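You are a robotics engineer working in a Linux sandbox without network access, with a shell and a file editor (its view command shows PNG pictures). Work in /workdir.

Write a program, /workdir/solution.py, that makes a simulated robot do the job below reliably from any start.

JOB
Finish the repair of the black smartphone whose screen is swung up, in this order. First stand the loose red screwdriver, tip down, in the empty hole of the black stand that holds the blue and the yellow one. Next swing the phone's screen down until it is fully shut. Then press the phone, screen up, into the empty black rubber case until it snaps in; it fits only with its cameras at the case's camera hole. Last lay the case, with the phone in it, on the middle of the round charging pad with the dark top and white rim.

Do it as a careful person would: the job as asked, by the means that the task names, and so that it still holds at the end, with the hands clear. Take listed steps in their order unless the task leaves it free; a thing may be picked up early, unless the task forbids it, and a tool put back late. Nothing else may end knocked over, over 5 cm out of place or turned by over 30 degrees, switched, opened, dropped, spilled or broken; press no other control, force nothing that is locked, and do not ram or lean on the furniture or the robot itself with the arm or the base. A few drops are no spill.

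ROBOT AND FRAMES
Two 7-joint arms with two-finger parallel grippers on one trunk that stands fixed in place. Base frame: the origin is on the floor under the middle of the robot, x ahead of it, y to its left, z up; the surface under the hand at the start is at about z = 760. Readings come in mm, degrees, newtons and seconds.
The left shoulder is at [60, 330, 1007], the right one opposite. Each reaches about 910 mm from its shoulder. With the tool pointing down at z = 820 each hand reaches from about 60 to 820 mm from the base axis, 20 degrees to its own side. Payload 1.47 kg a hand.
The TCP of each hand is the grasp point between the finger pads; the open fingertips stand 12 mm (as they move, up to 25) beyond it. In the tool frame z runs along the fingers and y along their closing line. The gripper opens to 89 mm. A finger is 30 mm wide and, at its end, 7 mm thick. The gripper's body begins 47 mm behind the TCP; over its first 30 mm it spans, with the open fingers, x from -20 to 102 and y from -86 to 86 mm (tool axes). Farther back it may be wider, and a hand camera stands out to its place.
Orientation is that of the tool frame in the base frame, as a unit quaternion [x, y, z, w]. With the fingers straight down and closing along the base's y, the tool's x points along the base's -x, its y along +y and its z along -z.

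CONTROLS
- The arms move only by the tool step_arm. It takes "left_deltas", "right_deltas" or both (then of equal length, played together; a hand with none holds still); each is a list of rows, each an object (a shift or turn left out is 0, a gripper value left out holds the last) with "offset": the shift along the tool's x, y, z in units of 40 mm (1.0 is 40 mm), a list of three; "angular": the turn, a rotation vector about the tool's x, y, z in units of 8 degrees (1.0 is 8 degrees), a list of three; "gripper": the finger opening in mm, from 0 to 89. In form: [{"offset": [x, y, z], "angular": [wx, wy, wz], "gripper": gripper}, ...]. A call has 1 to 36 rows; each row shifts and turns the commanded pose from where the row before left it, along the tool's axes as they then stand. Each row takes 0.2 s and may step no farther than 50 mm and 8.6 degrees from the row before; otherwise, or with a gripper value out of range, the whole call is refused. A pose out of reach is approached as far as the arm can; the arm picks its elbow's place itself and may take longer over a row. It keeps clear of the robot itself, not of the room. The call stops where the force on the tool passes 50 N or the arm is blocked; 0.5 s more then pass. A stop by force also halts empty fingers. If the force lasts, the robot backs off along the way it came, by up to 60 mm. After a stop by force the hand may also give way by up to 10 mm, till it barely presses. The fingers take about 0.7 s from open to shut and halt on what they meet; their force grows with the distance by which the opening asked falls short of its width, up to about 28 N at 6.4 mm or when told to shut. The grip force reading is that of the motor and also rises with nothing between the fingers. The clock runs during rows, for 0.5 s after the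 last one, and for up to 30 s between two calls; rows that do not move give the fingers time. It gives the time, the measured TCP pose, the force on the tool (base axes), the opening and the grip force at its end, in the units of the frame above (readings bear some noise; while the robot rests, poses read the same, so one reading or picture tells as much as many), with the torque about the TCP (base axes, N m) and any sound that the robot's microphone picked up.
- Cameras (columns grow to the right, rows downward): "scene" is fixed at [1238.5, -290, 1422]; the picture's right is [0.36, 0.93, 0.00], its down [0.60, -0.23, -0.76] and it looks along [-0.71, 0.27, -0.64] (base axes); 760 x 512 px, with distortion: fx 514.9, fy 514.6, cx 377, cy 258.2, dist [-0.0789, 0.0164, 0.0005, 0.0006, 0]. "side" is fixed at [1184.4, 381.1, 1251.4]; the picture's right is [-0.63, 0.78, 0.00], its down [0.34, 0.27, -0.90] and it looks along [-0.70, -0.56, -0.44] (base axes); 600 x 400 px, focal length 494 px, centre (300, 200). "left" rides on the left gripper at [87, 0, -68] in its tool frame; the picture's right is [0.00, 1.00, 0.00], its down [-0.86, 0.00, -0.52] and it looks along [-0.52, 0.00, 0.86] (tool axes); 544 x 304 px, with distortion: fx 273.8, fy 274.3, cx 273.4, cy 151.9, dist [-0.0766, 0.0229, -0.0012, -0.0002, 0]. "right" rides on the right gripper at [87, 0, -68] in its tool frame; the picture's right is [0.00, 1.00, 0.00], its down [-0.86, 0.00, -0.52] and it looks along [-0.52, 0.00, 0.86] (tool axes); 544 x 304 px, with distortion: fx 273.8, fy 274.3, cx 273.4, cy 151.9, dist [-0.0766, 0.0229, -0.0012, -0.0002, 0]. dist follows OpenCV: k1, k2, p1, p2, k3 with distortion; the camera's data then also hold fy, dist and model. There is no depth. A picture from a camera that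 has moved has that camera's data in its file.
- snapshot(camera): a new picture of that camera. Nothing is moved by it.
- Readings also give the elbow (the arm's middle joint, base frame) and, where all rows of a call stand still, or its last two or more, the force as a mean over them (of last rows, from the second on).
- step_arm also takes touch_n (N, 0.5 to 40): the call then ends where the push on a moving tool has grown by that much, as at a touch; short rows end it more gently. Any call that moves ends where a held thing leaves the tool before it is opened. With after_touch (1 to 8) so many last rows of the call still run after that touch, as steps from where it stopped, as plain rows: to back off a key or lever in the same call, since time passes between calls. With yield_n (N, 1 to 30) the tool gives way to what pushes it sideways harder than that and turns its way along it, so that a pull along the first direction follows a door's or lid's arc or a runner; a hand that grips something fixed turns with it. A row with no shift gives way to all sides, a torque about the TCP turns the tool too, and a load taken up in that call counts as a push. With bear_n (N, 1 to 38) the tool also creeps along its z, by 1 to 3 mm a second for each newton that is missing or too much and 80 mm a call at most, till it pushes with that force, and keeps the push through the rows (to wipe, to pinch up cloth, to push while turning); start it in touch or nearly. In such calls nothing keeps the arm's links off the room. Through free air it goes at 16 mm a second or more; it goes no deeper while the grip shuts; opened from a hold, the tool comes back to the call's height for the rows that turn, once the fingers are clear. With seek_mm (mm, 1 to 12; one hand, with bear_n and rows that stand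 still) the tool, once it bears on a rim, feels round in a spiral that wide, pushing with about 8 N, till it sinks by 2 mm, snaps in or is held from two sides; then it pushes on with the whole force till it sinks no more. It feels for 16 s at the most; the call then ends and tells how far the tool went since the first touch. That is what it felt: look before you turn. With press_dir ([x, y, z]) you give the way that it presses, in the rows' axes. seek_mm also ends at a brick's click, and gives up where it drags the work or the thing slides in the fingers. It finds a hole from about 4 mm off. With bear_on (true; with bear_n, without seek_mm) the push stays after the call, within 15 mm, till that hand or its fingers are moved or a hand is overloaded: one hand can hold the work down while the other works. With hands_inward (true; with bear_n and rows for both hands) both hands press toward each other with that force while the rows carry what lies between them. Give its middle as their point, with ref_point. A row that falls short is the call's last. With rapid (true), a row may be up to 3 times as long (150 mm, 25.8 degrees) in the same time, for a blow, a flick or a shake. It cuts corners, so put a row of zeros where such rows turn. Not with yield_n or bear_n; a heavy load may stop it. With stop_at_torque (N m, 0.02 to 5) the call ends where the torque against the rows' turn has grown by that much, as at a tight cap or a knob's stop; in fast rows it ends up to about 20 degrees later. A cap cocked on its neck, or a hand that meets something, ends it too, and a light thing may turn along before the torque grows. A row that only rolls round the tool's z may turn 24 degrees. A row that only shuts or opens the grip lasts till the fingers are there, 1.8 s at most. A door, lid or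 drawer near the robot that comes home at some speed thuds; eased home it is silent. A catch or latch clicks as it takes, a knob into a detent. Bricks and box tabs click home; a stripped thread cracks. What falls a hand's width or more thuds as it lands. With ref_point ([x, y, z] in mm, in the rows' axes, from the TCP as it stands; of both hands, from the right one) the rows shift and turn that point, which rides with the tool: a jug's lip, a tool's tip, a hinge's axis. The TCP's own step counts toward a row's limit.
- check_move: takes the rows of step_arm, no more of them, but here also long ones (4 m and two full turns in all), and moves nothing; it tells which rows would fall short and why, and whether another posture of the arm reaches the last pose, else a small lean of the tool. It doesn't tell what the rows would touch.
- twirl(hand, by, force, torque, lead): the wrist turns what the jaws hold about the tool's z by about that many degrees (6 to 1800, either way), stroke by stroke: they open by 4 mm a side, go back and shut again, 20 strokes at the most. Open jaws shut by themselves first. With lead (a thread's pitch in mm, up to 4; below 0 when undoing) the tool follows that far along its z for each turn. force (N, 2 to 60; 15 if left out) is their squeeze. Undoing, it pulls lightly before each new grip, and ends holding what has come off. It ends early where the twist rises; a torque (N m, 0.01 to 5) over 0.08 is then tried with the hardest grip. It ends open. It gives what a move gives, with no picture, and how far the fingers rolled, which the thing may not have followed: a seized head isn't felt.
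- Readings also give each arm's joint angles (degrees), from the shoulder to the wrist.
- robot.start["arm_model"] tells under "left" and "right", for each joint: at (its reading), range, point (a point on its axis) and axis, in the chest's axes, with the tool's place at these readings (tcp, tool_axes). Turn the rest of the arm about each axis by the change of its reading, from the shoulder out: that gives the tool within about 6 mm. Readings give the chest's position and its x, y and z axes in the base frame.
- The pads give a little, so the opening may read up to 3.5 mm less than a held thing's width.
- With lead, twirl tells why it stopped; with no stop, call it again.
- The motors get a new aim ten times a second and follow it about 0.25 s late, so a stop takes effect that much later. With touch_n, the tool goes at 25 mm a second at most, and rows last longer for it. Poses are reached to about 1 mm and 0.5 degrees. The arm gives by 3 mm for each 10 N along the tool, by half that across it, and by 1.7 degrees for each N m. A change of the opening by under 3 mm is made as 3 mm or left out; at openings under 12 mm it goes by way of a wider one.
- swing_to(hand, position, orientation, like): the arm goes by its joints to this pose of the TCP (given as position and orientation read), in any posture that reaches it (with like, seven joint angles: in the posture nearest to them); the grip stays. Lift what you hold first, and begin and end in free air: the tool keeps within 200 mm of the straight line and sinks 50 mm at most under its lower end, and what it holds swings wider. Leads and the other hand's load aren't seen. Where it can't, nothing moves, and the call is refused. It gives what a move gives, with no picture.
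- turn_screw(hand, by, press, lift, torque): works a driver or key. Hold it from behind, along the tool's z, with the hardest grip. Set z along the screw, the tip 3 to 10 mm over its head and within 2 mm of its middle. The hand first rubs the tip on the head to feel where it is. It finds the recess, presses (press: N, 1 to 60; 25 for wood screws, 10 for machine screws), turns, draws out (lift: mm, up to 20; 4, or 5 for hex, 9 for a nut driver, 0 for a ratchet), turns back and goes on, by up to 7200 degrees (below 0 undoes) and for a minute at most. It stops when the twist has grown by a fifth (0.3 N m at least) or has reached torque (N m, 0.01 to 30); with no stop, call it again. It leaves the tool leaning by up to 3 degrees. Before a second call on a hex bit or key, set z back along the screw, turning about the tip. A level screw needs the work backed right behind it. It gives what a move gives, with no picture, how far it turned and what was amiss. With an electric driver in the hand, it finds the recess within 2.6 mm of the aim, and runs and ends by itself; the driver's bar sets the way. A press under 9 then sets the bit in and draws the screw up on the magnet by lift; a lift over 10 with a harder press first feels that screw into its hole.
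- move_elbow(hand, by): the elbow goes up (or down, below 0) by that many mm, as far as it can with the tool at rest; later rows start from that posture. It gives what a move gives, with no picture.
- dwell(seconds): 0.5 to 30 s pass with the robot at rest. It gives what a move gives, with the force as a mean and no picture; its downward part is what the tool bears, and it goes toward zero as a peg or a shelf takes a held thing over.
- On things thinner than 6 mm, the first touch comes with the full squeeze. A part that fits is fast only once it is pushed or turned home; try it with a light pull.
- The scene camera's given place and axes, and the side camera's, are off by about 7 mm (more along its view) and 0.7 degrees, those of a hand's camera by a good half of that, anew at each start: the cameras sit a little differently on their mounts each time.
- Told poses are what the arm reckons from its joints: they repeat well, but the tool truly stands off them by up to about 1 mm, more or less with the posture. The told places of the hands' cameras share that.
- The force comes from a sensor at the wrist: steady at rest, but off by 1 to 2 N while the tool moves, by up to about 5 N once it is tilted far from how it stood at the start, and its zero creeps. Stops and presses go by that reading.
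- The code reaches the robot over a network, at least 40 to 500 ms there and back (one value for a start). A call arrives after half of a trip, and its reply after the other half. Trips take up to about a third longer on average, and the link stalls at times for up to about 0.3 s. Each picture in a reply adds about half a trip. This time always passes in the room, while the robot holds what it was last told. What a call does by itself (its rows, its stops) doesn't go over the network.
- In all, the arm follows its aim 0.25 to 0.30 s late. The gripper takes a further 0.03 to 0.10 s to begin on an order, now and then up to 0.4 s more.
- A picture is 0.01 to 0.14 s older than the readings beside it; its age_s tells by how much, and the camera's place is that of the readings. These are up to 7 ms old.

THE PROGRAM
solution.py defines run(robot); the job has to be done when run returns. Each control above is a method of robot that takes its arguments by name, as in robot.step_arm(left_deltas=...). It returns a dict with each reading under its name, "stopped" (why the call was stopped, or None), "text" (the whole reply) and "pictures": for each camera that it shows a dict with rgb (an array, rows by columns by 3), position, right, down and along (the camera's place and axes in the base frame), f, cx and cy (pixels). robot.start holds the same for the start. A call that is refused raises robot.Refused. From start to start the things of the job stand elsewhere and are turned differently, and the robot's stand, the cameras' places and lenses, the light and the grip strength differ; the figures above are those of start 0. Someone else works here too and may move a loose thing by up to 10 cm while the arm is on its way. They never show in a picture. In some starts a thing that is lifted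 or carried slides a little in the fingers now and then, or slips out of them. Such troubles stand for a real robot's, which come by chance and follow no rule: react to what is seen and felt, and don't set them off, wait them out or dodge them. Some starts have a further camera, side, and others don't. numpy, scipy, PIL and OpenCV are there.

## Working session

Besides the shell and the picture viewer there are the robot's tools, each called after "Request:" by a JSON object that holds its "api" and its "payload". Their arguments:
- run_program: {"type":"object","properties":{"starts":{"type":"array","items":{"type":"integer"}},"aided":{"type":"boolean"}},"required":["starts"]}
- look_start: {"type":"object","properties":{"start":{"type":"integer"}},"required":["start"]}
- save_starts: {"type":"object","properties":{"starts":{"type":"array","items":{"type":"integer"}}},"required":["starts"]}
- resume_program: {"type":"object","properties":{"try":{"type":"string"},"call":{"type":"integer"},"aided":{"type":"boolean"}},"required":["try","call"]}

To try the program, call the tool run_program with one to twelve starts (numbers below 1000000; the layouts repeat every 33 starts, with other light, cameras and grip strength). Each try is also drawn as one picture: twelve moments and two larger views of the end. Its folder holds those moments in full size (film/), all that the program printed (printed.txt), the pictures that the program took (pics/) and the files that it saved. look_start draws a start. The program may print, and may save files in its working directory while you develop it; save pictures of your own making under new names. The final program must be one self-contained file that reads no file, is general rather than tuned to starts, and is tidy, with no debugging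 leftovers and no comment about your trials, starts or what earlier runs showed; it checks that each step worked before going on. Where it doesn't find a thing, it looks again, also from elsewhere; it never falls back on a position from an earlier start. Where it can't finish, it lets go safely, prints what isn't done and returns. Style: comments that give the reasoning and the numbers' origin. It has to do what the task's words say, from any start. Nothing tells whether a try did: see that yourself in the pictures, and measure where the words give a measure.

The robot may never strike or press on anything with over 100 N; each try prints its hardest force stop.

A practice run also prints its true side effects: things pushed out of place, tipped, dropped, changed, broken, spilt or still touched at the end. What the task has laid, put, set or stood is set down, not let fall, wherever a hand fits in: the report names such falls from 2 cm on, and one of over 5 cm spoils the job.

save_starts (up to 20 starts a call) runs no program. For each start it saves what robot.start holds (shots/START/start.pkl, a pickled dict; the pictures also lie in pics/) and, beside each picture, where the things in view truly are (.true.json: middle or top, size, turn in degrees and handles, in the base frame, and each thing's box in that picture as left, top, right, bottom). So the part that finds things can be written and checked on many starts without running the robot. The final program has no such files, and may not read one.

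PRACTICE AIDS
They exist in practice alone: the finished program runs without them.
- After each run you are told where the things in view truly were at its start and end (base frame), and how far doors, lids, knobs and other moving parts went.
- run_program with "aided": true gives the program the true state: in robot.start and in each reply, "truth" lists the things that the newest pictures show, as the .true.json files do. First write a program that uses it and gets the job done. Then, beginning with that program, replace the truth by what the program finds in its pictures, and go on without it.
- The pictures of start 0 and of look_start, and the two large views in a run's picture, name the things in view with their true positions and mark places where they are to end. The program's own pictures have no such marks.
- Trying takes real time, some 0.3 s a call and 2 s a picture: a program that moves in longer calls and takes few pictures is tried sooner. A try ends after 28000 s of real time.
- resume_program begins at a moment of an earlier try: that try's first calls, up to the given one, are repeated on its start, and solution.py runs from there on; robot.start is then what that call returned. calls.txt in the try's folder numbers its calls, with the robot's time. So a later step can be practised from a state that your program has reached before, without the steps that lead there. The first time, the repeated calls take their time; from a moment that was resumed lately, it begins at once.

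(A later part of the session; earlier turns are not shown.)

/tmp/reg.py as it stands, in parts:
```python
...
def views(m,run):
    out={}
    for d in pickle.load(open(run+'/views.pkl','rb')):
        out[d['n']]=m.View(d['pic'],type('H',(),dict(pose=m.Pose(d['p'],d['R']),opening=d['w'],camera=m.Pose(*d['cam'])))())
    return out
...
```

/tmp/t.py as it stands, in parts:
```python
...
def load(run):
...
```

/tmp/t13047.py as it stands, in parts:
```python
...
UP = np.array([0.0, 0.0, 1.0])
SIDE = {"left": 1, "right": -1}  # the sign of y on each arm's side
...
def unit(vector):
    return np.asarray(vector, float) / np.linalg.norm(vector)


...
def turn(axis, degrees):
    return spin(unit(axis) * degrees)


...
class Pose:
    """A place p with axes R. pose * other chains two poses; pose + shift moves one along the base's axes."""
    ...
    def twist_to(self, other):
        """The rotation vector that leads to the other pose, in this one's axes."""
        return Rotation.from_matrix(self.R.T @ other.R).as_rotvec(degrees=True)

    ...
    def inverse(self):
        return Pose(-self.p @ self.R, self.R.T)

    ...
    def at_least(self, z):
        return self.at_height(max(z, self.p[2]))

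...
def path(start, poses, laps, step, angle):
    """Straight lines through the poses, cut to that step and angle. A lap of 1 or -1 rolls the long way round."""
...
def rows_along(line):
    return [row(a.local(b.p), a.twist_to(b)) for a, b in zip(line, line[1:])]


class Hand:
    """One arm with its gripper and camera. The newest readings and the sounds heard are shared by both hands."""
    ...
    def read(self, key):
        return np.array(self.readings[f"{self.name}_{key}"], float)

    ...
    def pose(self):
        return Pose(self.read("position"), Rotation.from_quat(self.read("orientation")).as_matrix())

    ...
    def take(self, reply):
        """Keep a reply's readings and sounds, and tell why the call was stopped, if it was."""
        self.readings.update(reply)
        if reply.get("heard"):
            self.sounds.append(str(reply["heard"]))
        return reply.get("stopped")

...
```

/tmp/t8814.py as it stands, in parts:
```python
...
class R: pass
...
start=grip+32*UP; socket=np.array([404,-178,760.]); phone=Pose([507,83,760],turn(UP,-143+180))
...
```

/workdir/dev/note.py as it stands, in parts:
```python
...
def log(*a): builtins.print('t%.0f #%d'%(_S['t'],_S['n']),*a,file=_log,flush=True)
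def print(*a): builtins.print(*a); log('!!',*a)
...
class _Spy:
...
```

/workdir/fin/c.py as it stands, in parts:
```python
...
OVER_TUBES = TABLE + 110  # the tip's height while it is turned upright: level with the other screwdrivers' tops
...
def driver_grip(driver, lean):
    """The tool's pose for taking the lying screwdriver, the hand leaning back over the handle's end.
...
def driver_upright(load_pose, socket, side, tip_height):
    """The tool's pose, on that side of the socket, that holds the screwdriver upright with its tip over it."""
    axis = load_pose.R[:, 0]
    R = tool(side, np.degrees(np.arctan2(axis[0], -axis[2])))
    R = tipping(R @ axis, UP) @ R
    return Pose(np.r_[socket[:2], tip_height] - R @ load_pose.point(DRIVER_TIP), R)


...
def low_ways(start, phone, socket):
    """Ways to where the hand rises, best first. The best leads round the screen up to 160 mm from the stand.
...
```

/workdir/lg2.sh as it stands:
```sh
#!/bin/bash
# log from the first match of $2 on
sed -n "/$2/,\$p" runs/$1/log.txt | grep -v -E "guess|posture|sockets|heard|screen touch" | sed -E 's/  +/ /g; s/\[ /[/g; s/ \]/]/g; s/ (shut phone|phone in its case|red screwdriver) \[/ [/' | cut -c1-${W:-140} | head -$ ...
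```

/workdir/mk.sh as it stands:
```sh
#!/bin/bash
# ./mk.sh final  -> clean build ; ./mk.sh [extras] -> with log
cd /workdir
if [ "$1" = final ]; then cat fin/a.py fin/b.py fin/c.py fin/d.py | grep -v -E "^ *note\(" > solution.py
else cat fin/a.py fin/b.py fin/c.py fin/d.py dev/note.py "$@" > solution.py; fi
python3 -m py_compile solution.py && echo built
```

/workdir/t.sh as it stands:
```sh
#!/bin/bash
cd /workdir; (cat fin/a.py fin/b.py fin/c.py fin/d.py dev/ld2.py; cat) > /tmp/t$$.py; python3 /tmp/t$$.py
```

```bash
cd /workdir && for s in 69 50 51; do echo "== $s"; W=190 N=45 ./lg2.sh 050_start$s "choose" | grep -v "short left\|short right" ; grep posture runs/050_start$s/log.txt | cut -c1-150; done; grep -h " carry " runs/050_*/log.txt
```

```text
== 69
t100 #34 choose left 4.67
t116 #40 close_in [309.8 550.5 760.] yaw -179.9 ERR [-0.2 0.5 0.] 0.1 tilt 90/0 0.93
t117 #42 close_in [309.8 547.6 760.] yaw -179.3 ERR [-29.2 7.6 0.] 0.7 tilt 90/0 0.1
t117 #42 !! Trying to stand the red screwdriver in its hole: the red screwdriver is not where it was.
t129 #48 recognise screwdriver stand [490.5 160.2 760.] yaw -0.2 ERR [0.5 0.2 -18.] -0.2 tilt 0/0 2 0.53
t139 #52 recognise [338.8 541.2 760.] yaw 179.8 ERR [-0.2 1.2 -0.] -0.2 tilt 90/-0 2 0.7
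t139 #52 choose left 4.38
t157 #58 close_in [338.6 541.1 760.] yaw 179.9 ERR [-0.4 1.1 0.] -0.1 tilt 90/0 0.93
t158 #60 close_in [338.6 541. 760.] yaw 179.9 ERR [-0.4 1. 0.] -0.1 tilt 90/0 0.93
t165 #65 carry 6 0 204.83 False [0, 0, 0, 0, 0, 0, -1, 0, 0]
t179 #68 !! Trying to stand the red screwdriver in its hole: the left arm fell short.
t189 #70 STOP stopped in row 30 (left hand): the force on the tool passed its limit at 78 N (the readings are from
t201 #78 recognise screwdriver stand [490.7 160. 760.] yaw 0.0 ERR [0.7 0. -18.] 0.0 tilt 0/0 2 0.55
t212 #82 recognise [538.9 399.7 775.3] yaw 153.6 ERR [3. -0.4 -0.7] -0.4 tilt 89/1 2 0.54
t212 #82 choose left 2.66
t254 #98 recognise [363.6 541. 760.] yaw -180.0 ERR [1.6 0. 0.] 0.0 tilt 90/0 2 0.63
t254 #98 choose left 5.06
t270 #100 choose left 5.82
t274 #105 close_in [364.3 541.1 760.] yaw -179.9 ERR [2.3 0.1 0.] 0.1 tilt 90/0 0.93
t276 #107 close_in [364.7 541. 760.] yaw -179.9 ERR [2.7 -0. 0.] 0.1 tilt 90/0 0.93
t282 #112 carry 6 0 205.03 False [0, 0, 0, 0, 0, 0, 0, 0, 0]
t285 #113 STOP stopped in row 13 (left hand): the held thing left the tool; the commanded pose is now the measured 
t285 #113 !! Trying to stand the red screwdriver in its hole: the red screwdriver slipped out of the fingers.
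t296 #120 recognise screwdriver stand [490.9 159.9 760.] yaw -0.1 ERR [0.9 -0.1 -18.] -0.1 tilt 0/0 2 0.52
t304 #124 recognise [502.4 450.3 776.2] yaw -176.6 ERR [1.5 0.2 0.2] -0.6 tilt 91/1 2 0.67
t321 #128 recognise [500.8 450. 775.4] yaw -177.0 ERR [-0.2 -0.1 -0.6] -1.0 tilt 91/0 2 0.68
t321 #128 choose left 2.26
t363 #144 recognise [363.9 541. 760.] yaw -180.0 ERR [-0.1 1. -0.] 0.0 tilt 90/-0 2 0.66
t363 #144 choose left 5.05
t379 #146 choose left 5.81
t383 #151 close_in [363.7 540.8 760.] yaw -180.0 ERR [-0.3 0.8 0.] 0.0 tilt 90/0 0.94
t384 #153 close_in [363.3 541. 760.] yaw -179.9 ERR [-0.7 1. -0.] 0.1 tilt 90/0 0.94
t390 #158 carry 6 0 204.94 False [0, 0, 0, 0, 0, 0, 0, 0, 0]
t401 #161 watch [468.3 162.6 871.7] yaw -93.5 ERR [0.9 0. -2.4] -108.5 tilt 1/90 0.93 [-4.6 0.3 -0.]
t406 #164 peck [467.2 161.7 839.2] yaw 9.3 ERR [-0.2 0.1 -2.8] -4.7 tilt 0/90 [0. 0.]
t412 #166 inserted [468.7 162.8 816.5] yaw -165.6 ERR [0.2 0.3 -2.6] -179.6 tilt 0/90 [1.3 0.4 1.5]
t426 #177 recognise screwdriver stand [490.8 160.2 760.] yaw -0.3 ERR [0.8 0.2 -18.] -0.3 tilt 0/0 2 0.5
t431 #178 end, real 735 s
t158 #59    posture step_arm left [312.6 541.3 808.3] [ -24.  -14.  -18.  166.   73.   16. -112.]
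t162 #61    posture step_arm left [312.6 541.5 789.4] [ -22.   -9.  -20.  164.   84.   17. -123.]
t163 #62    posture step_arm left [312.6 541.6 789.7] [ -22.   -9.  -20.  164.   84.   17. -123.]
t169 #66    posture step_arm left [469.1 319.  868.1] [ -26.   -0.   29.  134.  176.  -17. -173.]
t175 #67    posture step_arm left [425.1 380.3 837.1] [ 68. -32. -81. 146. 145. -12. -83.]
t179 #68    posture step_arm left [435.4 156.3 892.6] [-56. -60. 101. 128. 176. -24.  88.]
t182 #69    posture step_arm left [432.6 274.5 867.1] [-46. -43.  80. 161. 131.  14.  55.]
t189 #70    posture step_arm left [518.  410.  802.7] [-126.  -22.  117.  138.   69.   28.  -92.]
t190 #71    posture step_arm left [517.3 409.9 804.1] [-125.  -22.  116.  139.   68.   28.  -92.]
t191 #72    posture step_arm left [517.8 410.  804.2] [-125.  -22.  116.  138.   68.   28.  -92.]
t192 #73    posture step_arm left [515.9 409.9 954.6] [-82. -27.  64. 134.  47.  50. -73.]
t285 #113    posture step_arm left [470.9 390.8 826.8] [-20.  -3.  13. 156.  19.   8. -24.]
t286 #114    posture step_arm left [470.9 390.6 826.7] [-19.  -3.  13. 156.  19.   8. -25.]
t398 #159    posture step_arm left [451.2 211.1 960.9] [-22. -43.  50. 162. -29.  13. -43.]
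t401 #160    posture step_arm left [441.4 149.7 911.3] [-36. -52.  85. 154. -51.  21. -54.]
t402 #162    posture step_arm left [441.  149.8 904.5] [-37. -54.  86. 155. -51.  19. -52.]
t405 #163    posture step_arm left [441.1 150.1 879.9] [-41. -56.  92. 154. -51.  18. -48.]
t406 #164    posture step_arm left [440.5 149.3 879.1] [-41. -56.  92. 154. -51.  18. -48.]
t409 #165    posture step_arm left [440.7 150.  869.6] [-42. -57.  94. 154. -51.  16. -46.]
t412 #166    posture step_arm left [441.4 150.3 856. ] [-44. -60.  97. 153. -50.  15. -44.]
t413 #168    posture step_arm left [441.4 150.4 856. ] [-44. -60.  97. 153. -50.  15. -44.]
t415 #169    posture step_arm left [381.5 123.2 878.8] [-26. -49.  92. 156. -44.  32. -49.]
t416 #170    posture step_arm left [ 381.3  122.  1061. ] [  0. -49.  54. 150. -40.  47. -80.]
== 50
t100 #34 choose left 4.59
t115 #39 close_in [259.8 600.2 760.] yaw -179.8 ERR [-0.2 0.2 0.] 0.2 tilt 90/0 0.93
t116 #41 close_in [259.8 600.2 760.] yaw 179.9 ERR [-0.2 0.2 0.] -0.1 tilt 90/0 0.93
t122 #44 STOP stopped in row 4 (left hand): the held thing left the tool; the commanded pose is now the measured o
t122 #44 !! Trying to stand the red screwdriver in its hole: the red screwdriver slipped out of the fingers.
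t134 #51 recognise screwdriver stand [439.8 210.1 760.] yaw -0.2 ERR [-0.2 0.1 -18.] -0.2 tilt 0/0 2 0.5
t145 #55 recognise [252.7 602.6 760.] yaw -179.4 ERR [0.7 0.6 0.] -0.4 tilt 90/0 2 0.79
t145 #55 choose left 4.56
t163 #60 close_in [252.1 602.3 760.] yaw -179.5 ERR [0.1 0.3 0.] -0.5 tilt 90/0 0.93
t164 #62 close_in [251.8 602.3 760.] yaw -179.5 ERR [-0.2 0.3 0.] -0.5 tilt 90/0 0.93
t170 #67 carry 6 0 204.79 False [0, 0, 0, 0, 0, 0, -1, 0, 0]
t182 #70 watch [418.2 212.5 872.] yaw -107.4 ERR [-0.2 -1. 1.] -142.4 tilt 1/90 0.83 [-1.1 -0.2 0.]
t186 #73 peck [416.7 212.8 839.7] yaw -92.4 ERR [-0.7 -0.8 0.7] -127.4 tilt 1/90 [0. 0.]
t192 #75 inserted [417.5 212.6 819.4] yaw 109.0 ERR [-0. -0.9 0.4] 74.0 tilt 0/90 [0.8 -0.2 4.4]
t195 #79 !! Trying to stand the red screwdriver in its hole: the left arm fell short.
t208 #88 recognise screwdriver stand [439.7 210.3 760.] yaw -0.5 ERR [-0.3 0.3 -18.] -0.5 tilt 0/0 2 0.43
t215 #89 end, real 400 s
t178 #68    posture step_arm left [405.2 282.2 950.2] [ 29. -19.  13. 156. 114. -37.  22.]
t182 #69    posture step_arm left [391.3 200.5 899.8] [ 32.  18.  34. 153.  94. -70. 167.]
t183 #71    posture step_arm left [389.7 200.9 892.9] [ 32.  19.  34. 153.  93. -70. 168.]
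t185 #72    posture step_arm left [389.9 200.5 868. ] [ 33.  25.  32. 154.  89. -72. 175.]
t186 #73    posture step_arm left [389.9 200.7 867.6] [ 34.  26.  31. 153.  89. -73. 174.]
t189 #74    posture step_arm left [389.9 201.  857.7] [ 12.  39.  51. 153.  82. -89. 176.]
t192 #75    posture step_arm left [390.5 201.  847.4] [  7.  46.  53. 153.  77. -95. 176.]
t193 #77    posture step_arm left [390.5 201.  847.3] [  7.  46.  53. 153.  77. -95. 176.]
t194 #78    posture step_arm left [370.9 191.1 862.1] [  8.  44.  58. 153.  83. -95. 175.]
t195 #79    posture step_arm left [361.8 186.2 868.5] [ 10.  42.  60. 154.  86. -95. 176.]
t196 #80    posture step_arm left [362.3 186.3 954.5] [  1.  11.  72. 150. 105. -75. 154.]
t197 #81    posture step_arm left [ 361.7  185.4 1060.3] [  2. -19.  59. 136. 129. -60. 114.]
== 51
t102 #34 choose left 4.52
t119 #39 close_in [261.9 599.6 760.] yaw -179.9 ERR [1.9 -0.4 0.] 0.1 tilt 90/0 0.93
t120 #41 close_in [261.1 599.9 760.] yaw -179.9 ERR [1.1 -0.1 0.] 0.1 tilt 90/0 0.93
t127 #46 carry 6 0 204.95 False [0, 0, 0, 0, 0, 0, -1, 0, 0]
t140 #49 watch [416.5 211.2 874.9] yaw -173.2 ERR [-3. -0.3 -1.1] 161.8 tilt 2/90 1.0 [-0.4 -0.4 0.1]
t144 #52 peck [416.8 212.7 839.7] yaw 10.8 ERR [-3.6 -0.8 -1.3] -14.2 tilt 3/90 [0. 0.]
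t150 #54 inserted [417.6 211.6 818.] yaw -88.1 ERR [-2.8 0. -1.] -113.1 tilt 5/90 [0.8 -0.8 3.]
t155 #58 !! Trying to stand the red screwdriver in its hole: the left arm fell short.
t170 #67 recognise screwdriver stand [439.8 209.9 760.] yaw -0.1 ERR [-0.2 -0.1 -18.] -0.1 tilt 0/-0 2 0.48
t177 #68 end, real 358 s
t136 #47    posture step_arm left [402.9 276.  952.7] [ 28. -19.  16. 156. 114. -38.  30.]
t140 #48    posture step_arm left [389.7 198.7 901.4] [ 31.  18.  35. 153.  94. -71. 167.]
t141 #50    posture step_arm left [390.4 200.7 891.8] [ 31.  20.  34. 153.  93. -71. 169.]
t144 #51    posture step_arm left [390.5 199.8 867.2] [ 33.  26.  32. 153.  89. -73. 174.]
t144 #52    posture step_arm left [390.3 200.  866.4] [ 33.  26.  32. 153.  89. -73. 175.]
t147 #53    posture step_arm left [390.5 200.2 855.7] [ 10.  42.  52. 153.  80. -92. 176.]
t150 #54    posture step_arm left [391.  198.8 844.6] [  9.  46.  52. 152.  78. -95. 176.]
t152 #56    posture step_arm left [390.2 199.3 844.6] [  9.  46.  52. 152.  78. -95. 176.]
t154 #57    posture step_arm left [385.1 196.  850.2] [  9.  45.  54. 152.  80. -95. 175.]
t155 #58    posture step_arm left [368.8 188.2 861.1] [ 10.  44.  57. 152.  84. -96. 176.]
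t156 #59    posture step_arm left [369.5 188.4 954.8] [  8.  10.  63. 150. 104. -73. 154.]
t158 #60    posture step_arm left [ 370.1  188.3 1060.2] [  6. -15.  56. 136. 124. -63. 118.]
t120 #47 carry  6 0 205.14 False [0, 0, 0, 0, 0, 0, -1, 0, 0]
t185 #94 carry  6 45 155.02 False [0, 0, 0, 0, 0, 0, 0, 0, 0]
t170 #67 carry  6 0 204.79 False [0, 0, 0, 0, 0, 0, -1, 0, 0]
t127 #46 carry  6 0 204.95 False [0, 0, 0, 0, 0, 0, -1, 0, 0]
t165 #65 carry  6 0 204.83 False [0, 0, 0, 0, 0, 0, -1, 0, 0]
t282 #112 carry  6 0 205.03 False [0, 0, 0, 0, 0, 0, 0, 0, 0]
t390 #158 carry  6 0 204.94 False [0, 0, 0, 0, 0, 0, 0, 0, 0]
t202 #91 carry  6 45 155.2 False [0, 0, 0, 0, 0, 0, 0, 0, 0]
```

```bash
cd /workdir && python3 - <<'EOF'
import pickle,numpy as np
s=pickle.load(open('shots/3/start.pkl','rb'))
m=s['arm_model']
print(m.keys())
for k,v in m['left'].items() if isinstance(m['left'],dict) else enumerate(m['left']): print(k,v)
EOF
sed -n 64,72p runs/050_start69/calls.txt | cut -c1-300; grep -h "short" runs/050_start69/log.txt | cut -c1-200 | head
```

```text
dict_keys(['left', 'right'])
at [-60.31, -20.66, 23.95, 117.37, 8.36, 81.76, 141.06]
range [[-175.0, 175.0], [-116.0, 118.0], [-175.0, 175.0], [-3.0, 181.0], [-175.0, 175.0], [-95.0, 178.0], [-175.0, 175.0]]
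point [[60.0, 330.0, 0.0], [60.0, 330.0, 0.0], [8.8, 240.2, 274.2], [49.6, 268.6, 291.1], [328.8, 479.9, 317.7], [328.8, 479.9, 317.7], [387.9, 527.7, 220.7]]
axis [[0.0, 0.0, -1.0], [-0.8688, 0.4953, 0.0], [0.1747, 0.3065, -0.9357], [-0.6059, 0.7825, 0.1432], [-0.7696, -0.6222, 0.1438], [-0.6288, 0.7776, -0.0007], [-0.0001, 0.0009, 1.0]]
slides [False, False, False, False, False, False, False]
tcp [387.9, 527.5, 70.9]
tool_axes [[-1.0, -0.0003, -0.0001], [-0.0003, 1.0, -0.0009], [0.0001, -0.0009, -1.0]]
64 164.7 s check_move
65 164.9 s check_move
66 169.4 s step_arm
67 175.0 s step_arm
68 178.8 s step_arm
69 181.7 s step_arm
70 188.6 s step_arm
71 189.7 s step_arm
72 190.8 s step_arm
t113 #36    short left_deltas left hand would fall short: row 12, 13, 14 (row 12: joint 7 at its end (1 is at the shoulder); short by 56.0 m
t154 #54    short left_deltas left hand would fall short: row 12, 13, 14 (row 12: joint 7 at its end (1 is at the shoulder); short by 48.0 m
t179 #68 !! Trying to stand the red screwdriver in its hole: the left arm fell short.
t270 #100    short left_deltas left hand would fall short: row 12, 13, 14 (row 12: joint 6, 7 at its end (1 is at the shoulder); short by 44.
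t379 #146    short left_deltas left hand would fall short: row 9, 12, 13, 14 (row 9: joint 5 at its end (1 is at the shoulder); short by 75.0
```

```bash
cd /workdir && ./t.sh <<'EOF'
import re
def bend(pose, shoulder):
    z=pose.R[:,2]
    w=pose.p-247*z
    for _ in range(3):
        d=w-shoulder; L=np.linalg.norm(d)
        a=np.degrees(np.arccos(np.clip((L*L+351**2-298**2)/(2*L*351),-1,1)))+13
        f=turn(np.cross(UP,d),a)@unit(d)
        w=pose.p-247*z-76*unit(f-z*(f@z))
    return np.degrees(np.arccos(f@z))
def bend2(pose, shoulder):
    z=pose.R[:,2]
    d=pose.p-247*z-shoulder; L=np.linalg.norm(d)
    a=np.degrees(np.arccos(np.clip((L*L+351**2-298**2)/(2*L*351),-1,1)))+13
    return np.degrees(np.arccos(turn(np.cross(UP,d),a)@unit(d)@z))
rows=[]
for run in sorted(glob.glob('/workdir/runs/05*_start*'))+sorted(glob.glob('/workdir/runs/049_start*')):
    for d in pickle.load(open(run+'/views.pkl','rb')):
        P=Pose(d['p'],d['R']); S=np.array([60,330*SIDE[d['hand']],1007.])
        rows.append((bend(P,S),bend2(P,S),abs(d['q'][5]),P.tilt,*d['q'],*P.p))
rows=np.array(rows); print(len(rows), np.percentile(rows[:,0]-rows[:,2],[5,25,50,75,95]), np.percentile(rows[:,1]-rows[:,2],[5,25,50,75,95]))
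for r in rows[(rows[:,2]<30)|(rows[:,3]>50)][::2]: print(r.round())
EOF
```

```text
442 [-3.3 -0.4 -0.3 -0.   1.8] [-9.1 -3.3 -0.7  3.9 10. ]
[ 30.  34.  30.  30. -52. -28.  -1. 170.  52.  30. -98. 284. 550. 850.]
[ 56.  59.  27.  60. -59. -52. 108. 128. 155. -27. 109. 439. 151. 901.]
[ 73.  74.  84.  70.  22.  18.  44. 130. -85.  84. -37. 439. -32. 909.]
[  32.   35.   28.   30.  -48.  -14.  -20.  164.   56.   28. -118.  233.  600.  809.]
[ 57.  60.  70.  60.  32.  18.  34. 153.  94. -70. 167. 391. 200. 900.]
[  31.   34.   28.   30.  -48.  -13.  -19.  164.   57.   28. -118.  235.  600.  809.]
[ 57.  60.  95.  60.   9.  46.  52. 152.  78. -95. 176. 391. 199. 845.]
[  24.   29.   22.   30.  -43.  -17.   -7.  168.   69.   22. -114.  284.  551.  810.]
[  21.   26.   16.   30.  -24.  -14.  -18.  166.   73.   16. -112.  313.  541.  808.]
[ 17.  22.  16.  20. -35. -11.  -4. 164.  45.  16. -81. 329. 542. 809.]
[ 17.  21.  16.  20. -35. -12.  -3. 164.  46.  16. -81. 329. 541. 809.]
[ 68.  70.  15.  71. -44. -60.  97. 153. -50.  15. -44. 441. 150. 856.]
[ 72.  73.  89.  70.  23.  29.  45. 129. -92.  89. -30. 440. -30. 853.]
[  17.   22.   22.   30.   36.   16.  -25.  133.   76.   22. -101.  556.  222.  809.]
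[  42.   47.    9.   60.  132.   64.  -76.  127.  -42.   -9.  -66.  381. -170.  843.]
[  24.   29.   22.   30.  -43.  -17.   -7.  168.   69.   22. -114.  283.  550.  809.]
[ 56.  59.  55.  60.  65.   4. -17. 149. -90.  55. -31. 440. 152. 845.]
[  17.   23.   22.   30.   33.   15.  -22.  133.   75.   22. -101.  555.  224.  810.]
[  42.   47.   10.   60.  132.   64.  -76.  128.  -40.  -10.  -69.  382. -170.  845.]
[ 59.  61.  80.  60.  34.  37.  35. 142.  89. -80. 174. 391. 149. 844.]
[ 20.  26.  20.  30.   4.  18.   2. 128.  62.  20. -96. 591. 257. 809.]
[ 24.  31.  16.  30. -23.  28.  27. 119.  33.  16. -77. 646. 272. 809.]
[  44.   48.   41.   60.   30.   23.   10.  122.  102.   41.   39.  440. -119.  846.]
[ 72.  73.  78.  70.  47.  23.  18. 129. -85.  78. -30. 441. -30. 853.]
[  17.   22.   22.   30.   36.   16.  -24.  133.   76.   22. -101.  556.  221.  809.]
[  42.   47.   10.   60.  131.   64.  -76.  128.  -40.  -10.  -68.  383. -170.  843.]
```

```bash
cd /workdir && cat > dev/x_chk.py <<'EOF'
def run(robot):
    robot=_Spy(robot)
    h=Hand.__new__(Hand); h.robot=robot; h.name='left'; h.readings=dict(robot.start); h.sounds=[]; h.shoulder=np.array([60,330,1007.]); h.load=None; h.trail=[]
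    h.take(robot.dwell(seconds=0.5))
    drv=Pose([338.6,541,760],turn(UP,179.9)); h.load_pose=driver_grip(drv,30).inverse()*drv
    phone=Pose([350.3,416,760],turn(UP,82)); socket=np.array([462.,160.1,760])
    log(h.pose.p,h.read('joint angles'))
    def chk(rows):
        v=robot.r.check_move(left_deltas=rows); return v['text'][:150] if any('short' in k for k in v) else 'ok'
    first=True
    for low in low_ways(h.pose,phone,socket)[:3]:
        over=driver_upright(h.load_pose,socket,204.83,OVER_TUBES)
        risen=[*low[1:],low[-1].at_least(over.p[2])]
        for st in (400,45,30,20):
            rows=rows_along(path(h.pose,risen,None,st,7 if st<100 else 60))
            log(round(low[-1].yaw),st,len(rows),chk(rows[:36]))
        if first: builtins.print(robot.r.check_move(left_deltas=rows[:5])); first=False
    low=low_ways(h.pose,phone,socket)[0]; risen=[*low[1:],low[-1].at_least(over.p[2])]
    line=path(h.pose,[*risen,over],[0]*6+[-1],30,7)
    log('36 fine',chk(rows_along(line)[:36]))
    r=robot.step_arm(left_deltas=rows_along(line)[:36]); builtins.print({k:v for k,v in r.items() if k not in('truth','pictures')})
    log(line[36].p, h.take(r), h.pose.p, h.pose.twist_to(line[36]))
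EOF
./mk.sh dev/x_chk.py
```

```text
built
```

Request:
{"api": "resume_program", "payload": {"try": "050_start69", "call": 62}}

```text
start 69: the program ran to its end; ended at 176 s after 16 calls; force stops 0; side effects: open phone tipped; test lead plug tipped; driver tipped; driver tipped; open phone on the floor; red battery on the floor; picture: runs/051_start69/film.png
truly, at the start (base frame, mm): red precision screwdriver middle [310.0, 550.0, 766.0], turned -90.0 degrees; front driver stand hole top [462.0, 160.0, 764.0], turned -90.0 degrees; phone screen middle [388.0, 411.0, 804.0], turned to 95.0 degrees (shut 0.0, open 115.0); black phone case middle [350.0, 205.0, 765.0], turned -83.0 degrees; charging pad top [627.0, 225.0, 770.0], turned 177.0 degrees; yellow precision screwdriver middle [520.0, 162.0, 819.0], turned -90.0 degrees; blue precision screwdriver middle [492.0, 162.0, 819.0], turned -90.0 degrees; tiny power chip middle [50.0, 768.0, 763.0], turned -36.0 degrees; black driver stand middle [490.0, 160.0, 781.0], turned -90.0 degrees; square processor chip middle [75.0, 780.0, 763.0], turned -82.0 degrees; black memory chip middle [54.0, 802.0, 763.0], turned -59.0 degrees; blue repaired board middle [60.0, 850.0, 764.0], turned -78.0 degrees; salmon soldering mat middle [-2.0, 825.0, 761.0], turned -90.0 degrees; wireless charging pad cord middle [619.0, 211.0, 791.0]; yellow oil bottle cap middle [218.0, 885.0, 828.0], turned -90.0 degrees; cut shield lid middle [50.0, 890.0, 763.0], turned -13.0 degrees
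truly, at the end (base frame, mm): red precision screwdriver middle [474.0, 249.0, 926.0], turned 6.0 degrees; phone screen middle [392.0, 411.0, 803.0], turned to 101.5 degrees (shut 0.0, open 115.0); black phone case middle [350.0, 205.0, 765.0], turned -83.0 degrees; charging pad top [627.0, 225.0, 770.0], turned 177.0 degrees; masking tape piece middle [512.0, 236.0, 779.0], turned -86.0 degrees; masking tape piece middle [512.0, 213.0, 779.0], turned -86.0 degrees; taped screen pouch middle [513.0, 222.0, 775.0], turned -85.0 degrees; masking tape piece middle [526.0, 211.0, 779.0], turned -86.0 degrees; navy screen pouch middle [500.0, 226.0, 768.0], turned -83.0 degrees; flat screen pouch middle [463.0, 284.0, 762.0], turned -89.0 degrees; grey loudspeaker middle [521.0, 242.0, 763.0], turned -95.0 degrees; clear zip bag middle [553.0, 212.0, 763.0], its own corners [[506.0, 158.0, 760.0], [579.0, 147.0, 760.0], [600.0, 266.0, 761.0], [527.0, 279.0, 762.0]], 100% lying open; black sub board middle [532.0, 292.0, 762.0], turned -92.0 degrees; black charging port board middle [530.0, 315.0, 762.0], turned -92.0 degrees; grey earpiece flex middle [556.0, 291.0, 762.0], turned -93.0 degrees; wireless charging pad cord middle [619.0, 211.0, 790.0]
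truly, parts that move: phone screen turns from 0 (shut) to 115 (open) degrees: 95 at the start, 95 to 101.5 on the way, 101.5 at the end; battery connector turns from 0 (shut) to 45 (open) degrees: 0 at the start, 0 to 0 on the way, 0 at the end; screen connector turns from 0 (shut) to 45 (open) degrees: 0 at the start, 0 to 0 on the way, 0 at the end; right mouse button slides from 0 (shut) to 1 (open) mm: -0 at the start, -0 to -0 on the way, -0 at the end; left mouse button slides from 0 (shut) to 1 (open) mm: -0 at the start, -0 to -0 on the way, -0 at the end; mouse wheel turns from 0 (shut) to 360 (open) degrees: -0 at the start, -0 to -0 on the way, -0 at the end
{'stopped': None, 'text': 'every row is in reach', 'every row is in reach': '', 'pictures': {}}
{'stopped': None, 'text': "t: 175.5\nleft_position: [454.3, 231.4, 949.9]\nleft_orientation: [0.556, 0.738, 0.306, 0.23]\nleft_force: [0.6, 0.0, 0.3]\nleft_ft_torque: [-0.03, 0.13, 0.02]\nleft_grip_width: 9.9\nleft_grasp_force: 28.1\nleft_joint angles: [76.6, -6.3, -31.1, 143.9, 106.4, -43.6, 28.7]\nleft_elbow: [89.0, 324.2, 1303.0]\nright_position: [350.2, -449.9, 1090.3]\nright_orientation: [1.0, 0.0, 0.002, 0.0]\nright_force: [0.3, -0.1, -0.2]\nright_ft_torque: [0.02, 0.05, 0.0]\nright_grip_width: 89.0\nright_grasp_force: 0.1\nright_joint angles: [-21.9, -31.8, -0.4, 125.9, -0.2, 85.8, -22.3]\nright_elbow: [-42.0, -288.9, 1284.0]\nleft joints allow a turn about the tool's z of: [200.0, -140.0]\nchest position: [-0.1, -0.1, 1007.0]\nchest axes: [[1.0, 0.0, 0.0], [0.0, 1.0, 0.0], [0.0, 0.0, 1.0]]\nheard: thud, thud, thud, thud", 't': 175.5, 'left_position': [454.3, 231.4, 949.9], 'left_orientation': [0.556, 0.738, 0.306, 0.23], 'left_force': [0.6, 0.0, 0.3], 'left_ft_torque': [-0.03, 0.13, 0.02], 'left_grip_width':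 9.9, 'left_grasp_force': 28.1, 'left_joint angles': [76.6, -6.3, -31.1, 143.9, 106.4, -43.6, 28.7], 'left_elbow': [89.0, 324.2, 1303.0], 'right_position': [350.2, -449.9, 1090.3], 'right_orientation': [1.0, 0.0, 0.002, 0.0], 'right_force': [0.3, -0.1, -0.2], 'right_ft_torque': [0.02, 0.05, 0.0], 'right_grip_width': 89.0, 'right_grasp_force': 0.1, 'right_joint angles': [-21.9, -31.8, -0.4, 125.9, -0.2, 85.8, -22.3], 'right_elbow': [-42.0, -288.9, 1284.0], "left joints allow a turn about the tool's z of": [200.0, -140.0], 'chest position': [-0.1, -0.1, 1007.0], 'chest axes': [[1.0, 0.0, 0.0], [0.0, 1.0, 0.0], [0.0, 0.0, 1.0]], 'heard': 'thud, thud, thud, thud'}
```

Request:
{"api": "resume_program", "payload": {"try": "050_start69", "call": 63}}

```text
start 69: the program ran to its end; ended at 173 s after 16 calls; force stops 0; side effects: driver is still touched; picture: runs/052_start69/film.png
truly, at the start (base frame, mm): red precision screwdriver middle [310.0, 550.0, 766.0], turned -90.0 degrees; front driver stand hole top [462.0, 160.0, 764.0], turned -90.0 degrees; phone screen middle [388.0, 411.0, 804.0], turned to 95.0 degrees (shut 0.0, open 115.0); black phone case middle [350.0, 205.0, 765.0], turned -83.0 degrees; charging pad top [627.0, 225.0, 770.0], turned 177.0 degrees; yellow precision screwdriver middle [520.0, 162.0, 819.0], turned -90.0 degrees; blue precision screwdriver middle [492.0, 162.0, 819.0], turned -90.0 degrees; tiny power chip middle [50.0, 768.0, 763.0], turned -36.0 degrees; black driver stand middle [490.0, 160.0, 781.0], turned -90.0 degrees; square processor chip middle [75.0, 780.0, 763.0], turned -82.0 degrees; black memory chip middle [54.0, 802.0, 763.0], turned -59.0 degrees; blue repaired board middle [60.0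, 850.0, 764.0], turned -78.0 degrees; salmon soldering mat middle [-2.0, 825.0, 761.0], turned -90.0 degrees; wireless charging pad cord middle [619.0, 211.0, 791.0]; yellow oil bottle cap middle [218.0, 885.0, 828.0], turned -90.0 degrees; cut shield lid middle [50.0, 890.0, 763.0], turned -13.0 degrees
truly, at the end (base frame, mm): red precision screwdriver middle [494.0, 318.0, 844.0], turned -91.0 degrees; front driver stand hole top [462.0, 160.0, 764.0], turned -90.0 degrees; phone screen middle [388.0, 411.0, 804.0], turned to 95.0 degrees (shut 0.0, open 115.0); black phone case middle [350.0, 205.0, 765.0], turned -83.0 degrees; charging pad top [627.0, 225.0, 770.0], turned 177.0 degrees; black speaker module middle [458.0, 285.0, 772.0], turned -152.0 degrees; red phone battery middle [453.0, 284.0, 768.0], turned -94.0 degrees; opened phone middle [463.0, 284.0, 767.0], turned -94.0 degrees; flat screen pouch middle [463.0, 285.0, 762.0], turned -89.0 degrees; black charging port board middle [526.0, 314.0, 762.0], turned -90.0 degrees; brown flex cable middle [520.0, 357.0, 762.0], turned -90.0 degrees; black sub board middle [529.0, 290.0, 762.0], turned -90.0 degrees; dark antenna strip middle [529.0, 349.0, 762.0], turned -90.0 degrees; grey loudspeaker middle [519.0, 250.0, 763.0], turned -90.0 degrees; black test plug middle [557.0, 342.0, 766.0], turned -145.0 degrees; clear zip bag middle [537.0, 252.0, 765.0], its own corners [[466.0, 247.0, 773.0], [507.0, 189.0, 760.0], [609.0, 257.0, 760.0], [567.0, 318.0, 762.0]], 100% lying open
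truly, parts that move: phone screen turns from 0 (shut) to 115 (open) degrees: 95 at the start, 95 to 95 on the way, 95 at the end; screen connector turns from 0 (shut) to 45 (open) degrees: 0 at the start, 0 to 0 on the way, 0 at the end
{'stopped': None, 'text': 'every row is in reach', 'every row is in reach': '', 'pictures': {}}
{'stopped': None, 'text': "t: 172.5\nleft_position: [467.9, 318.6, 868.2]\nleft_orientation: [0.966, 0.001, 0.257, 0.002]\nleft_force: [0.4, 0.5, 0.1]\nleft_ft_torque: [-0.07, 0.09, -0.05]\nleft_grip_width: 9.9\nleft_grasp_force: 28.0\nleft_joint angles: [-25.0, -0.5, 28.1, 134.1, 176.0, -16.6, -173.3]\nleft_elbow: [110.0, 326.1, 1300.1]\nleft hand out of reach, approached as far as the arm can: row 17 (row 17: joint 5 at its end (1 is at the shoulder); short by 8.0 mm and 0.0 degrees)\nright_position: [350.4, -449.7, 1090.5]\nright_orientation: [1.0, 0.0, 0.002, 0.0]\nright_force: [0.0, -0.2, 0.0]\nright_ft_torque: [0.04, 0.0, -0.01]\nright_grip_width: 89.0\nright_grasp_force: 0.1\nright_joint angles: [-21.9, -31.8, -0.4, 125.9, -0.2, 85.8, -22.3]\nright_elbow: [-41.9, -289.0, 1283.9]\nleft joints allow a turn about the tool's z of: [0.0, -340.0]\nchest position: [-0.1, -0.1, 1007.0]\nchest axes: [[1.0, 0.0, 0.0], [0.0, 1.0, 0.0], [0.0, 0.0, 1.0]]", 't': 172.5, 'left_position': [467.9, 318.6, 868.2], 'left_orientation': [0.966, 0.001, 0.257, 0.002], 'left_force': [0.4, 0.5, 0.1], 'left_ft_torque': [-0.07, 0.09, -0.05], 'left_grip_width': 9.9, 'left_grasp_force': 28.0, 'left_joint angles': [-25.0, -0.5, 28.1, 134.1, 176.0, -16.6, -173.3], 'left_elbow': [110.0, 326.1, 1300.1], 'left hand out of reach, approached as far as the arm can': 'row 17 (row 17: joint 5 at its end (1 is at the shoulder); short by 8.0 mm and 0.0 degrees)', 'right_position':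 [350.4, -449.7, 1090.5], 'right_orientation': [1.0, 0.0, 0.002, 0.0], 'right_force': [0.0, -0.2, 0.0], 'right_ft_torque': [0.04, 0.0, -0.01], 'right_grip_width': 89.0, 'right_grasp_force': 0.1, 'right_joint angles': [-21.9, -31.8, -0.4, 125.9, -0.2, 85.8, -22.3], 'right_elbow': [-41.9, -289.0, 1283.9], "left joints allow a turn about the tool's z of": [0.0, -340.0], 'chest position': [-0.1, -0.1, 1007.0], 'chest axes': [[1.0, 0.0, 0.0], [0.0, 1.0, 0.0], [0.0, 0.0, 1.0]]}
```

```bash
cd /workdir && cut -c1-200 runs/052_start69/log.txt
```

```text
t166 #1 [313.2 541.  826.5] [-28.8 -19.7 -15.  168.   59.9  17.8 -99.5]
t166 #1 0 400 6 left hand would fall short: row 6 (row 6: joint 5 at its end (1 is at the shoulder); short by 82.0 mm and 0.0 degrees; another posture of the arm reac
t166 #1 0 45 13 ok
t166 #1 0 30 20 left hand would fall short: row 17 (row 17: joint 5 at its end (1 is at the shoulder); short by 8.0 mm and 0.0 degrees; another posture of the arm rea
t166 #1 0 20 28 left hand would fall short: row 24 (row 24: joint 5 at its end (1 is at the shoulder); short by 13.0 mm and 0.0 degrees; another posture of the arm re
t166 #1 45 400 6 ok
t166 #1 45 45 18 ok
t166 #1 45 30 24 ok
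t166 #1 45 20 30 ok
t166 #1 -45 400 6 ok
t166 #1 -45 45 18 ok
t166 #1 -45 30 24 ok
t166 #1 -45 20 30 ok
t166 #1 36 fine left hand would fall short: row 17 (row 17: joint 5 at its end (1 is at the shoulder); short by 8.0 mm and 0.0 degrees; another posture of the arm rea
t172 #2    posture step_arm left [467.9 318.6 868.2] [ -25.   -0.   28.  134.  176.  -17. -173.]
t172 #2 [453.4 226.4 951.3] None [467.9 318.6 868.2] [  -5.7   21.5 -108.2]
```

```bash
cd /workdir && python3 - <<'EOF'
import glob,re,collections
c=collections.Counter()
for f in sorted(glob.glob('runs/0[345]*/log.txt')):
    L=open(f).read().splitlines()
    for i,l in enumerate(L):
        if 'STOP' in l:
            k=re.sub(r'\d+','N',l.split('STOP')[1])[:80]
            nxt=' '.join(L[i+1:i+3])
            if 'held thing' in l and 'slipped' not in nxt: print(f,l[:70],'|',nxt[:100])
            c[re.sub('left|right','X',k)]+=1
        if 'fell short' in l: print(f,l[:120])
print(c)
EOF
```

```text
runs/030_start7/log.txt t213 #6    STOP stopped in row 1 (left hand): the held thing left the  | t213 #6 stopped in row 1 (left hand): the held thing left the tool; the commanded pose is now the me
runs/031_start14/log.txt t155 #89    STOP stopped in row 2 (right hand): the held thing left th | t158 #91 top shut phone [355.6 -22.4 760. ] yaw 174.2 ERR [ -8.4 -22.4 -10. ] -0.8 tilt 1/-0 40 18.8
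runs/031_start14/log.txt t222 #131 !! Trying to press the phone into its case: the right arm fell short.
runs/031_start14/log.txt t253 #152    STOP stopped in row 2 (right hand): the held thing left t | t256 #154 top shut phone [355.6 -22.4 760. ] yaw 174.2 ERR [  7.6 -11.4  -8. ] -0.8 tilt 11/-0 40 17
runs/031_start14/log.txt t283 #171    STOP stopped in row 2 (right hand): the held thing left t | t286 #173 top shut phone [355.6 -22.4 760. ] yaw 174.2 ERR [ 8.6 -2.4 -7. ] 0.2 tilt 9/-0 40 17.94 [
runs/031_start14/log.txt t314 #191    STOP stopped in row 1 (right hand): the held thing left t | t317 #193 top shut phone [355.6 -22.4 760. ] yaw 174.2 ERR [34.6  8.6 -6. ] -3.8 tilt 7/-0 40 18.04 
runs/031_start4/log.txt t192 #101 !! Trying to press the phone into its case: the right arm fell short.
runs/031_start4/log.txt t194 #102    STOP stopped in row 3 (right hand): the held thing left t | t203 #108 recognise case [ 423.2 -155.3  760. ] yaw -138.5 ERR [ 105.2 -107.3   -2. ] 84.5 tilt 0/-0
runs/031_start4/log.txt t233 #123    STOP stopped in row 1 (right hand): the held thing left t | t236 #125 top shut phone [320.4 -49.1 760. ] yaw 137.1 ERR [ 45.4 -70.1 -10. ] 10.1 tilt 0/-0 40 19.
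runs/031_start5/log.txt t207 #131    STOP stopped in row 1 (right hand): the held thing left t | t211 #133 top shut phone [376.1 -10.5 760. ] yaw -59.5 ERR [ 0.1 -4.5 -6. ] 0.5 tilt 4/0 40 12.63 ['
runs/031_start6/log.txt t288 #150    STOP stopped in row 1 (left hand): the held thing left th | t292 #152 top shut phone [414.5   7.4 760. ] yaw 47.9 ERR [-35.5 -39.6  -8. ] -1.1 tilt 5/0 40 16.93
runs/031_start6/log.txt t330 #171    STOP stopped in row 1 (left hand): the held thing left th | t330 #171 !! Trying to press the phone into its case: the left arm fell short. t340 #177 recognise c
runs/031_start6/log.txt t330 #171 !! Trying to press the phone into its case: the left arm fell short.
runs/031_start6/log.txt t371 #193    STOP stopped in row 1 (left hand): the held thing left th | t371 #193 !! Trying to press the phone into its case: the left arm fell short. t382 #199 recognise c
runs/031_start6/log.txt t371 #193 !! Trying to press the phone into its case: the left arm fell short.
runs/032_start16/log.txt t221 #127    STOP stopped in row 1 (right hand): the held thing left t | t225 #130 top shut phone [390.7 -31.  760. ] yaw 41.8 ERR [ 1.7 -3.  -6. ] -0.2 tilt 7/0 40 15.53 ['
runs/032_start16/log.txt t248 #145    STOP stopped in row 1 (right hand): the held thing left t | t250 #146 pressed  12.33 ['click'] [-8.5 -6.3 33.1] t251 #147    STOP stopped in row 1 (right hand):
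runs/032_start16/log.txt t251 #147    STOP stopped in row 1 (right hand): the held thing left t | t255 #150 top shut phone [390.7 -31.  760. ] yaw 41.8 ERR [ 2.7 -4.  -6. ] 0.8 tilt 7/0 40 15.93 ['c
runs/032_start16/log.txt t282 #167    STOP stopped in row 1 (right hand): the held thing left t | t286 #170 top shut phone [390.7 -31.  760. ] yaw 41.8 ERR [ 0.7 -4.  -6. ] -0.2 tilt 7/0 40 15.63 ['
runs/033_start22/log.txt t296 #147    STOP stopped in row 3 (left hand): the held thing left th | t305 #153 top shut phone [367.   -9.4 760. ] yaw -76.6 ERR [ 0.   5.6 -6. ] -0.6 tilt 4/0 0 14.83 ['
runs/033_start22/log.txt t322 #163    STOP stopped in row 4 (left hand): the held thing left th | t331 #169 top shut phone [367.   -9.4 760. ] yaw -76.6 ERR [ 0.   6.6 -6. ] 0.4 tilt 4/0 0 14.93 ['c
runs/033_start22/log.txt t349 #179    STOP stopped in row 7 (left hand): the held thing left th | t352 #182 !! Trying to press the phone into its case: the phone doesn't snap in. t363 #188 recognise
runs/033_start22/log.txt t393 #204    STOP stopped in row 6 (right hand): the held thing left t | t393 #204    heard click t401 #209    heard snap
runs/033_start26/log.txt t140 #66 !! Trying to stand the red screwdriver in its hole: the left arm fell short.
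runs/034_start21/log.txt t553 #264 !! Trying to stand the red screwdriver in its hole: the left arm fell short.
runs/034_start21/log.txt t1306 #653 !! Trying to stand the red screwdriver in its hole: the left arm fell short.
runs/034_start28/log.txt t533 #287    STOP stopped in row 31 (left hand): the held thing left t | t533 #287    heard thud t534 #288    heard thud, thud
runs/034_start29/log.txt t154 #65    STOP stopped in row 18 (left hand): the held thing left th | t154 #65    heard thud, thud t154 #65    posture step_arm left [511.4  48.1 951.8] [-18.  -4.  43. 1
runs/034_start29/log.txt t740 #304 !! Trying to stand the red screwdriver in its hole: the left arm fell short.
runs/034_start29/log.txt t1273 #516 !! Trying to stand the red screwdriver in its hole: the left arm fell short.
runs/034_start30/log.txt t395 #179 !! Trying to stand the red screwdriver in its hole: the left arm fell short.
runs/034_start30/log.txt t545 #249 !! Trying to stand the red screwdriver in its hole: the left arm fell short.
runs/037_start23/log.txt t170 #64    STOP stopped in row 1 (left hand): the held thing left the | t172 #65 !! Trying to stand the red screwdriver in its hole: the fingers shut to 0 mm, not on the re
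runs/039_start57/log.txt t286 #125    STOP stopped in row 1 (right hand): the held thing left t | t287 #126 !! Trying to press the phone into its case: the fingers shut to 0 mm, not on the shut phon
runs/040_start51/log.txt t151 #57 !! Trying to stand the red screwdriver in its hole: the left arm fell short.
runs/041_start50/log.txt t148 #57 !! Trying to stand the red screwdriver in its hole: the left arm fell short.
runs/050_start50/log.txt t195 #79 !! Trying to stand the red screwdriver in its hole: the left arm fell short.
runs/050_start51/log.txt t155 #58 !! Trying to stand the red screwdriver in its hole: the left arm fell short.
runs/050_start69/log.txt t179 #68 !! Trying to stand the red screwdriver in its hole: the left arm fell short.
Counter({' stopped in row N (X hand): the held thing X the tool; the commanded pose': 22, ' stopped in row N (X hand): the held thing X the tool; the commanded pose ': 21, ' stopped (X hand): the force on the tool passed its limit at N N (the reading': 14, ' stopped in row N (X hand): the force on the tool passed its limit at N N (t': 4, ' stopped in row N (X hand): the force on the tool passed its limit at N N (th': 3, ' stopped in row N (X hand): the arm was blocked (hand on something outside); ': 2})
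```

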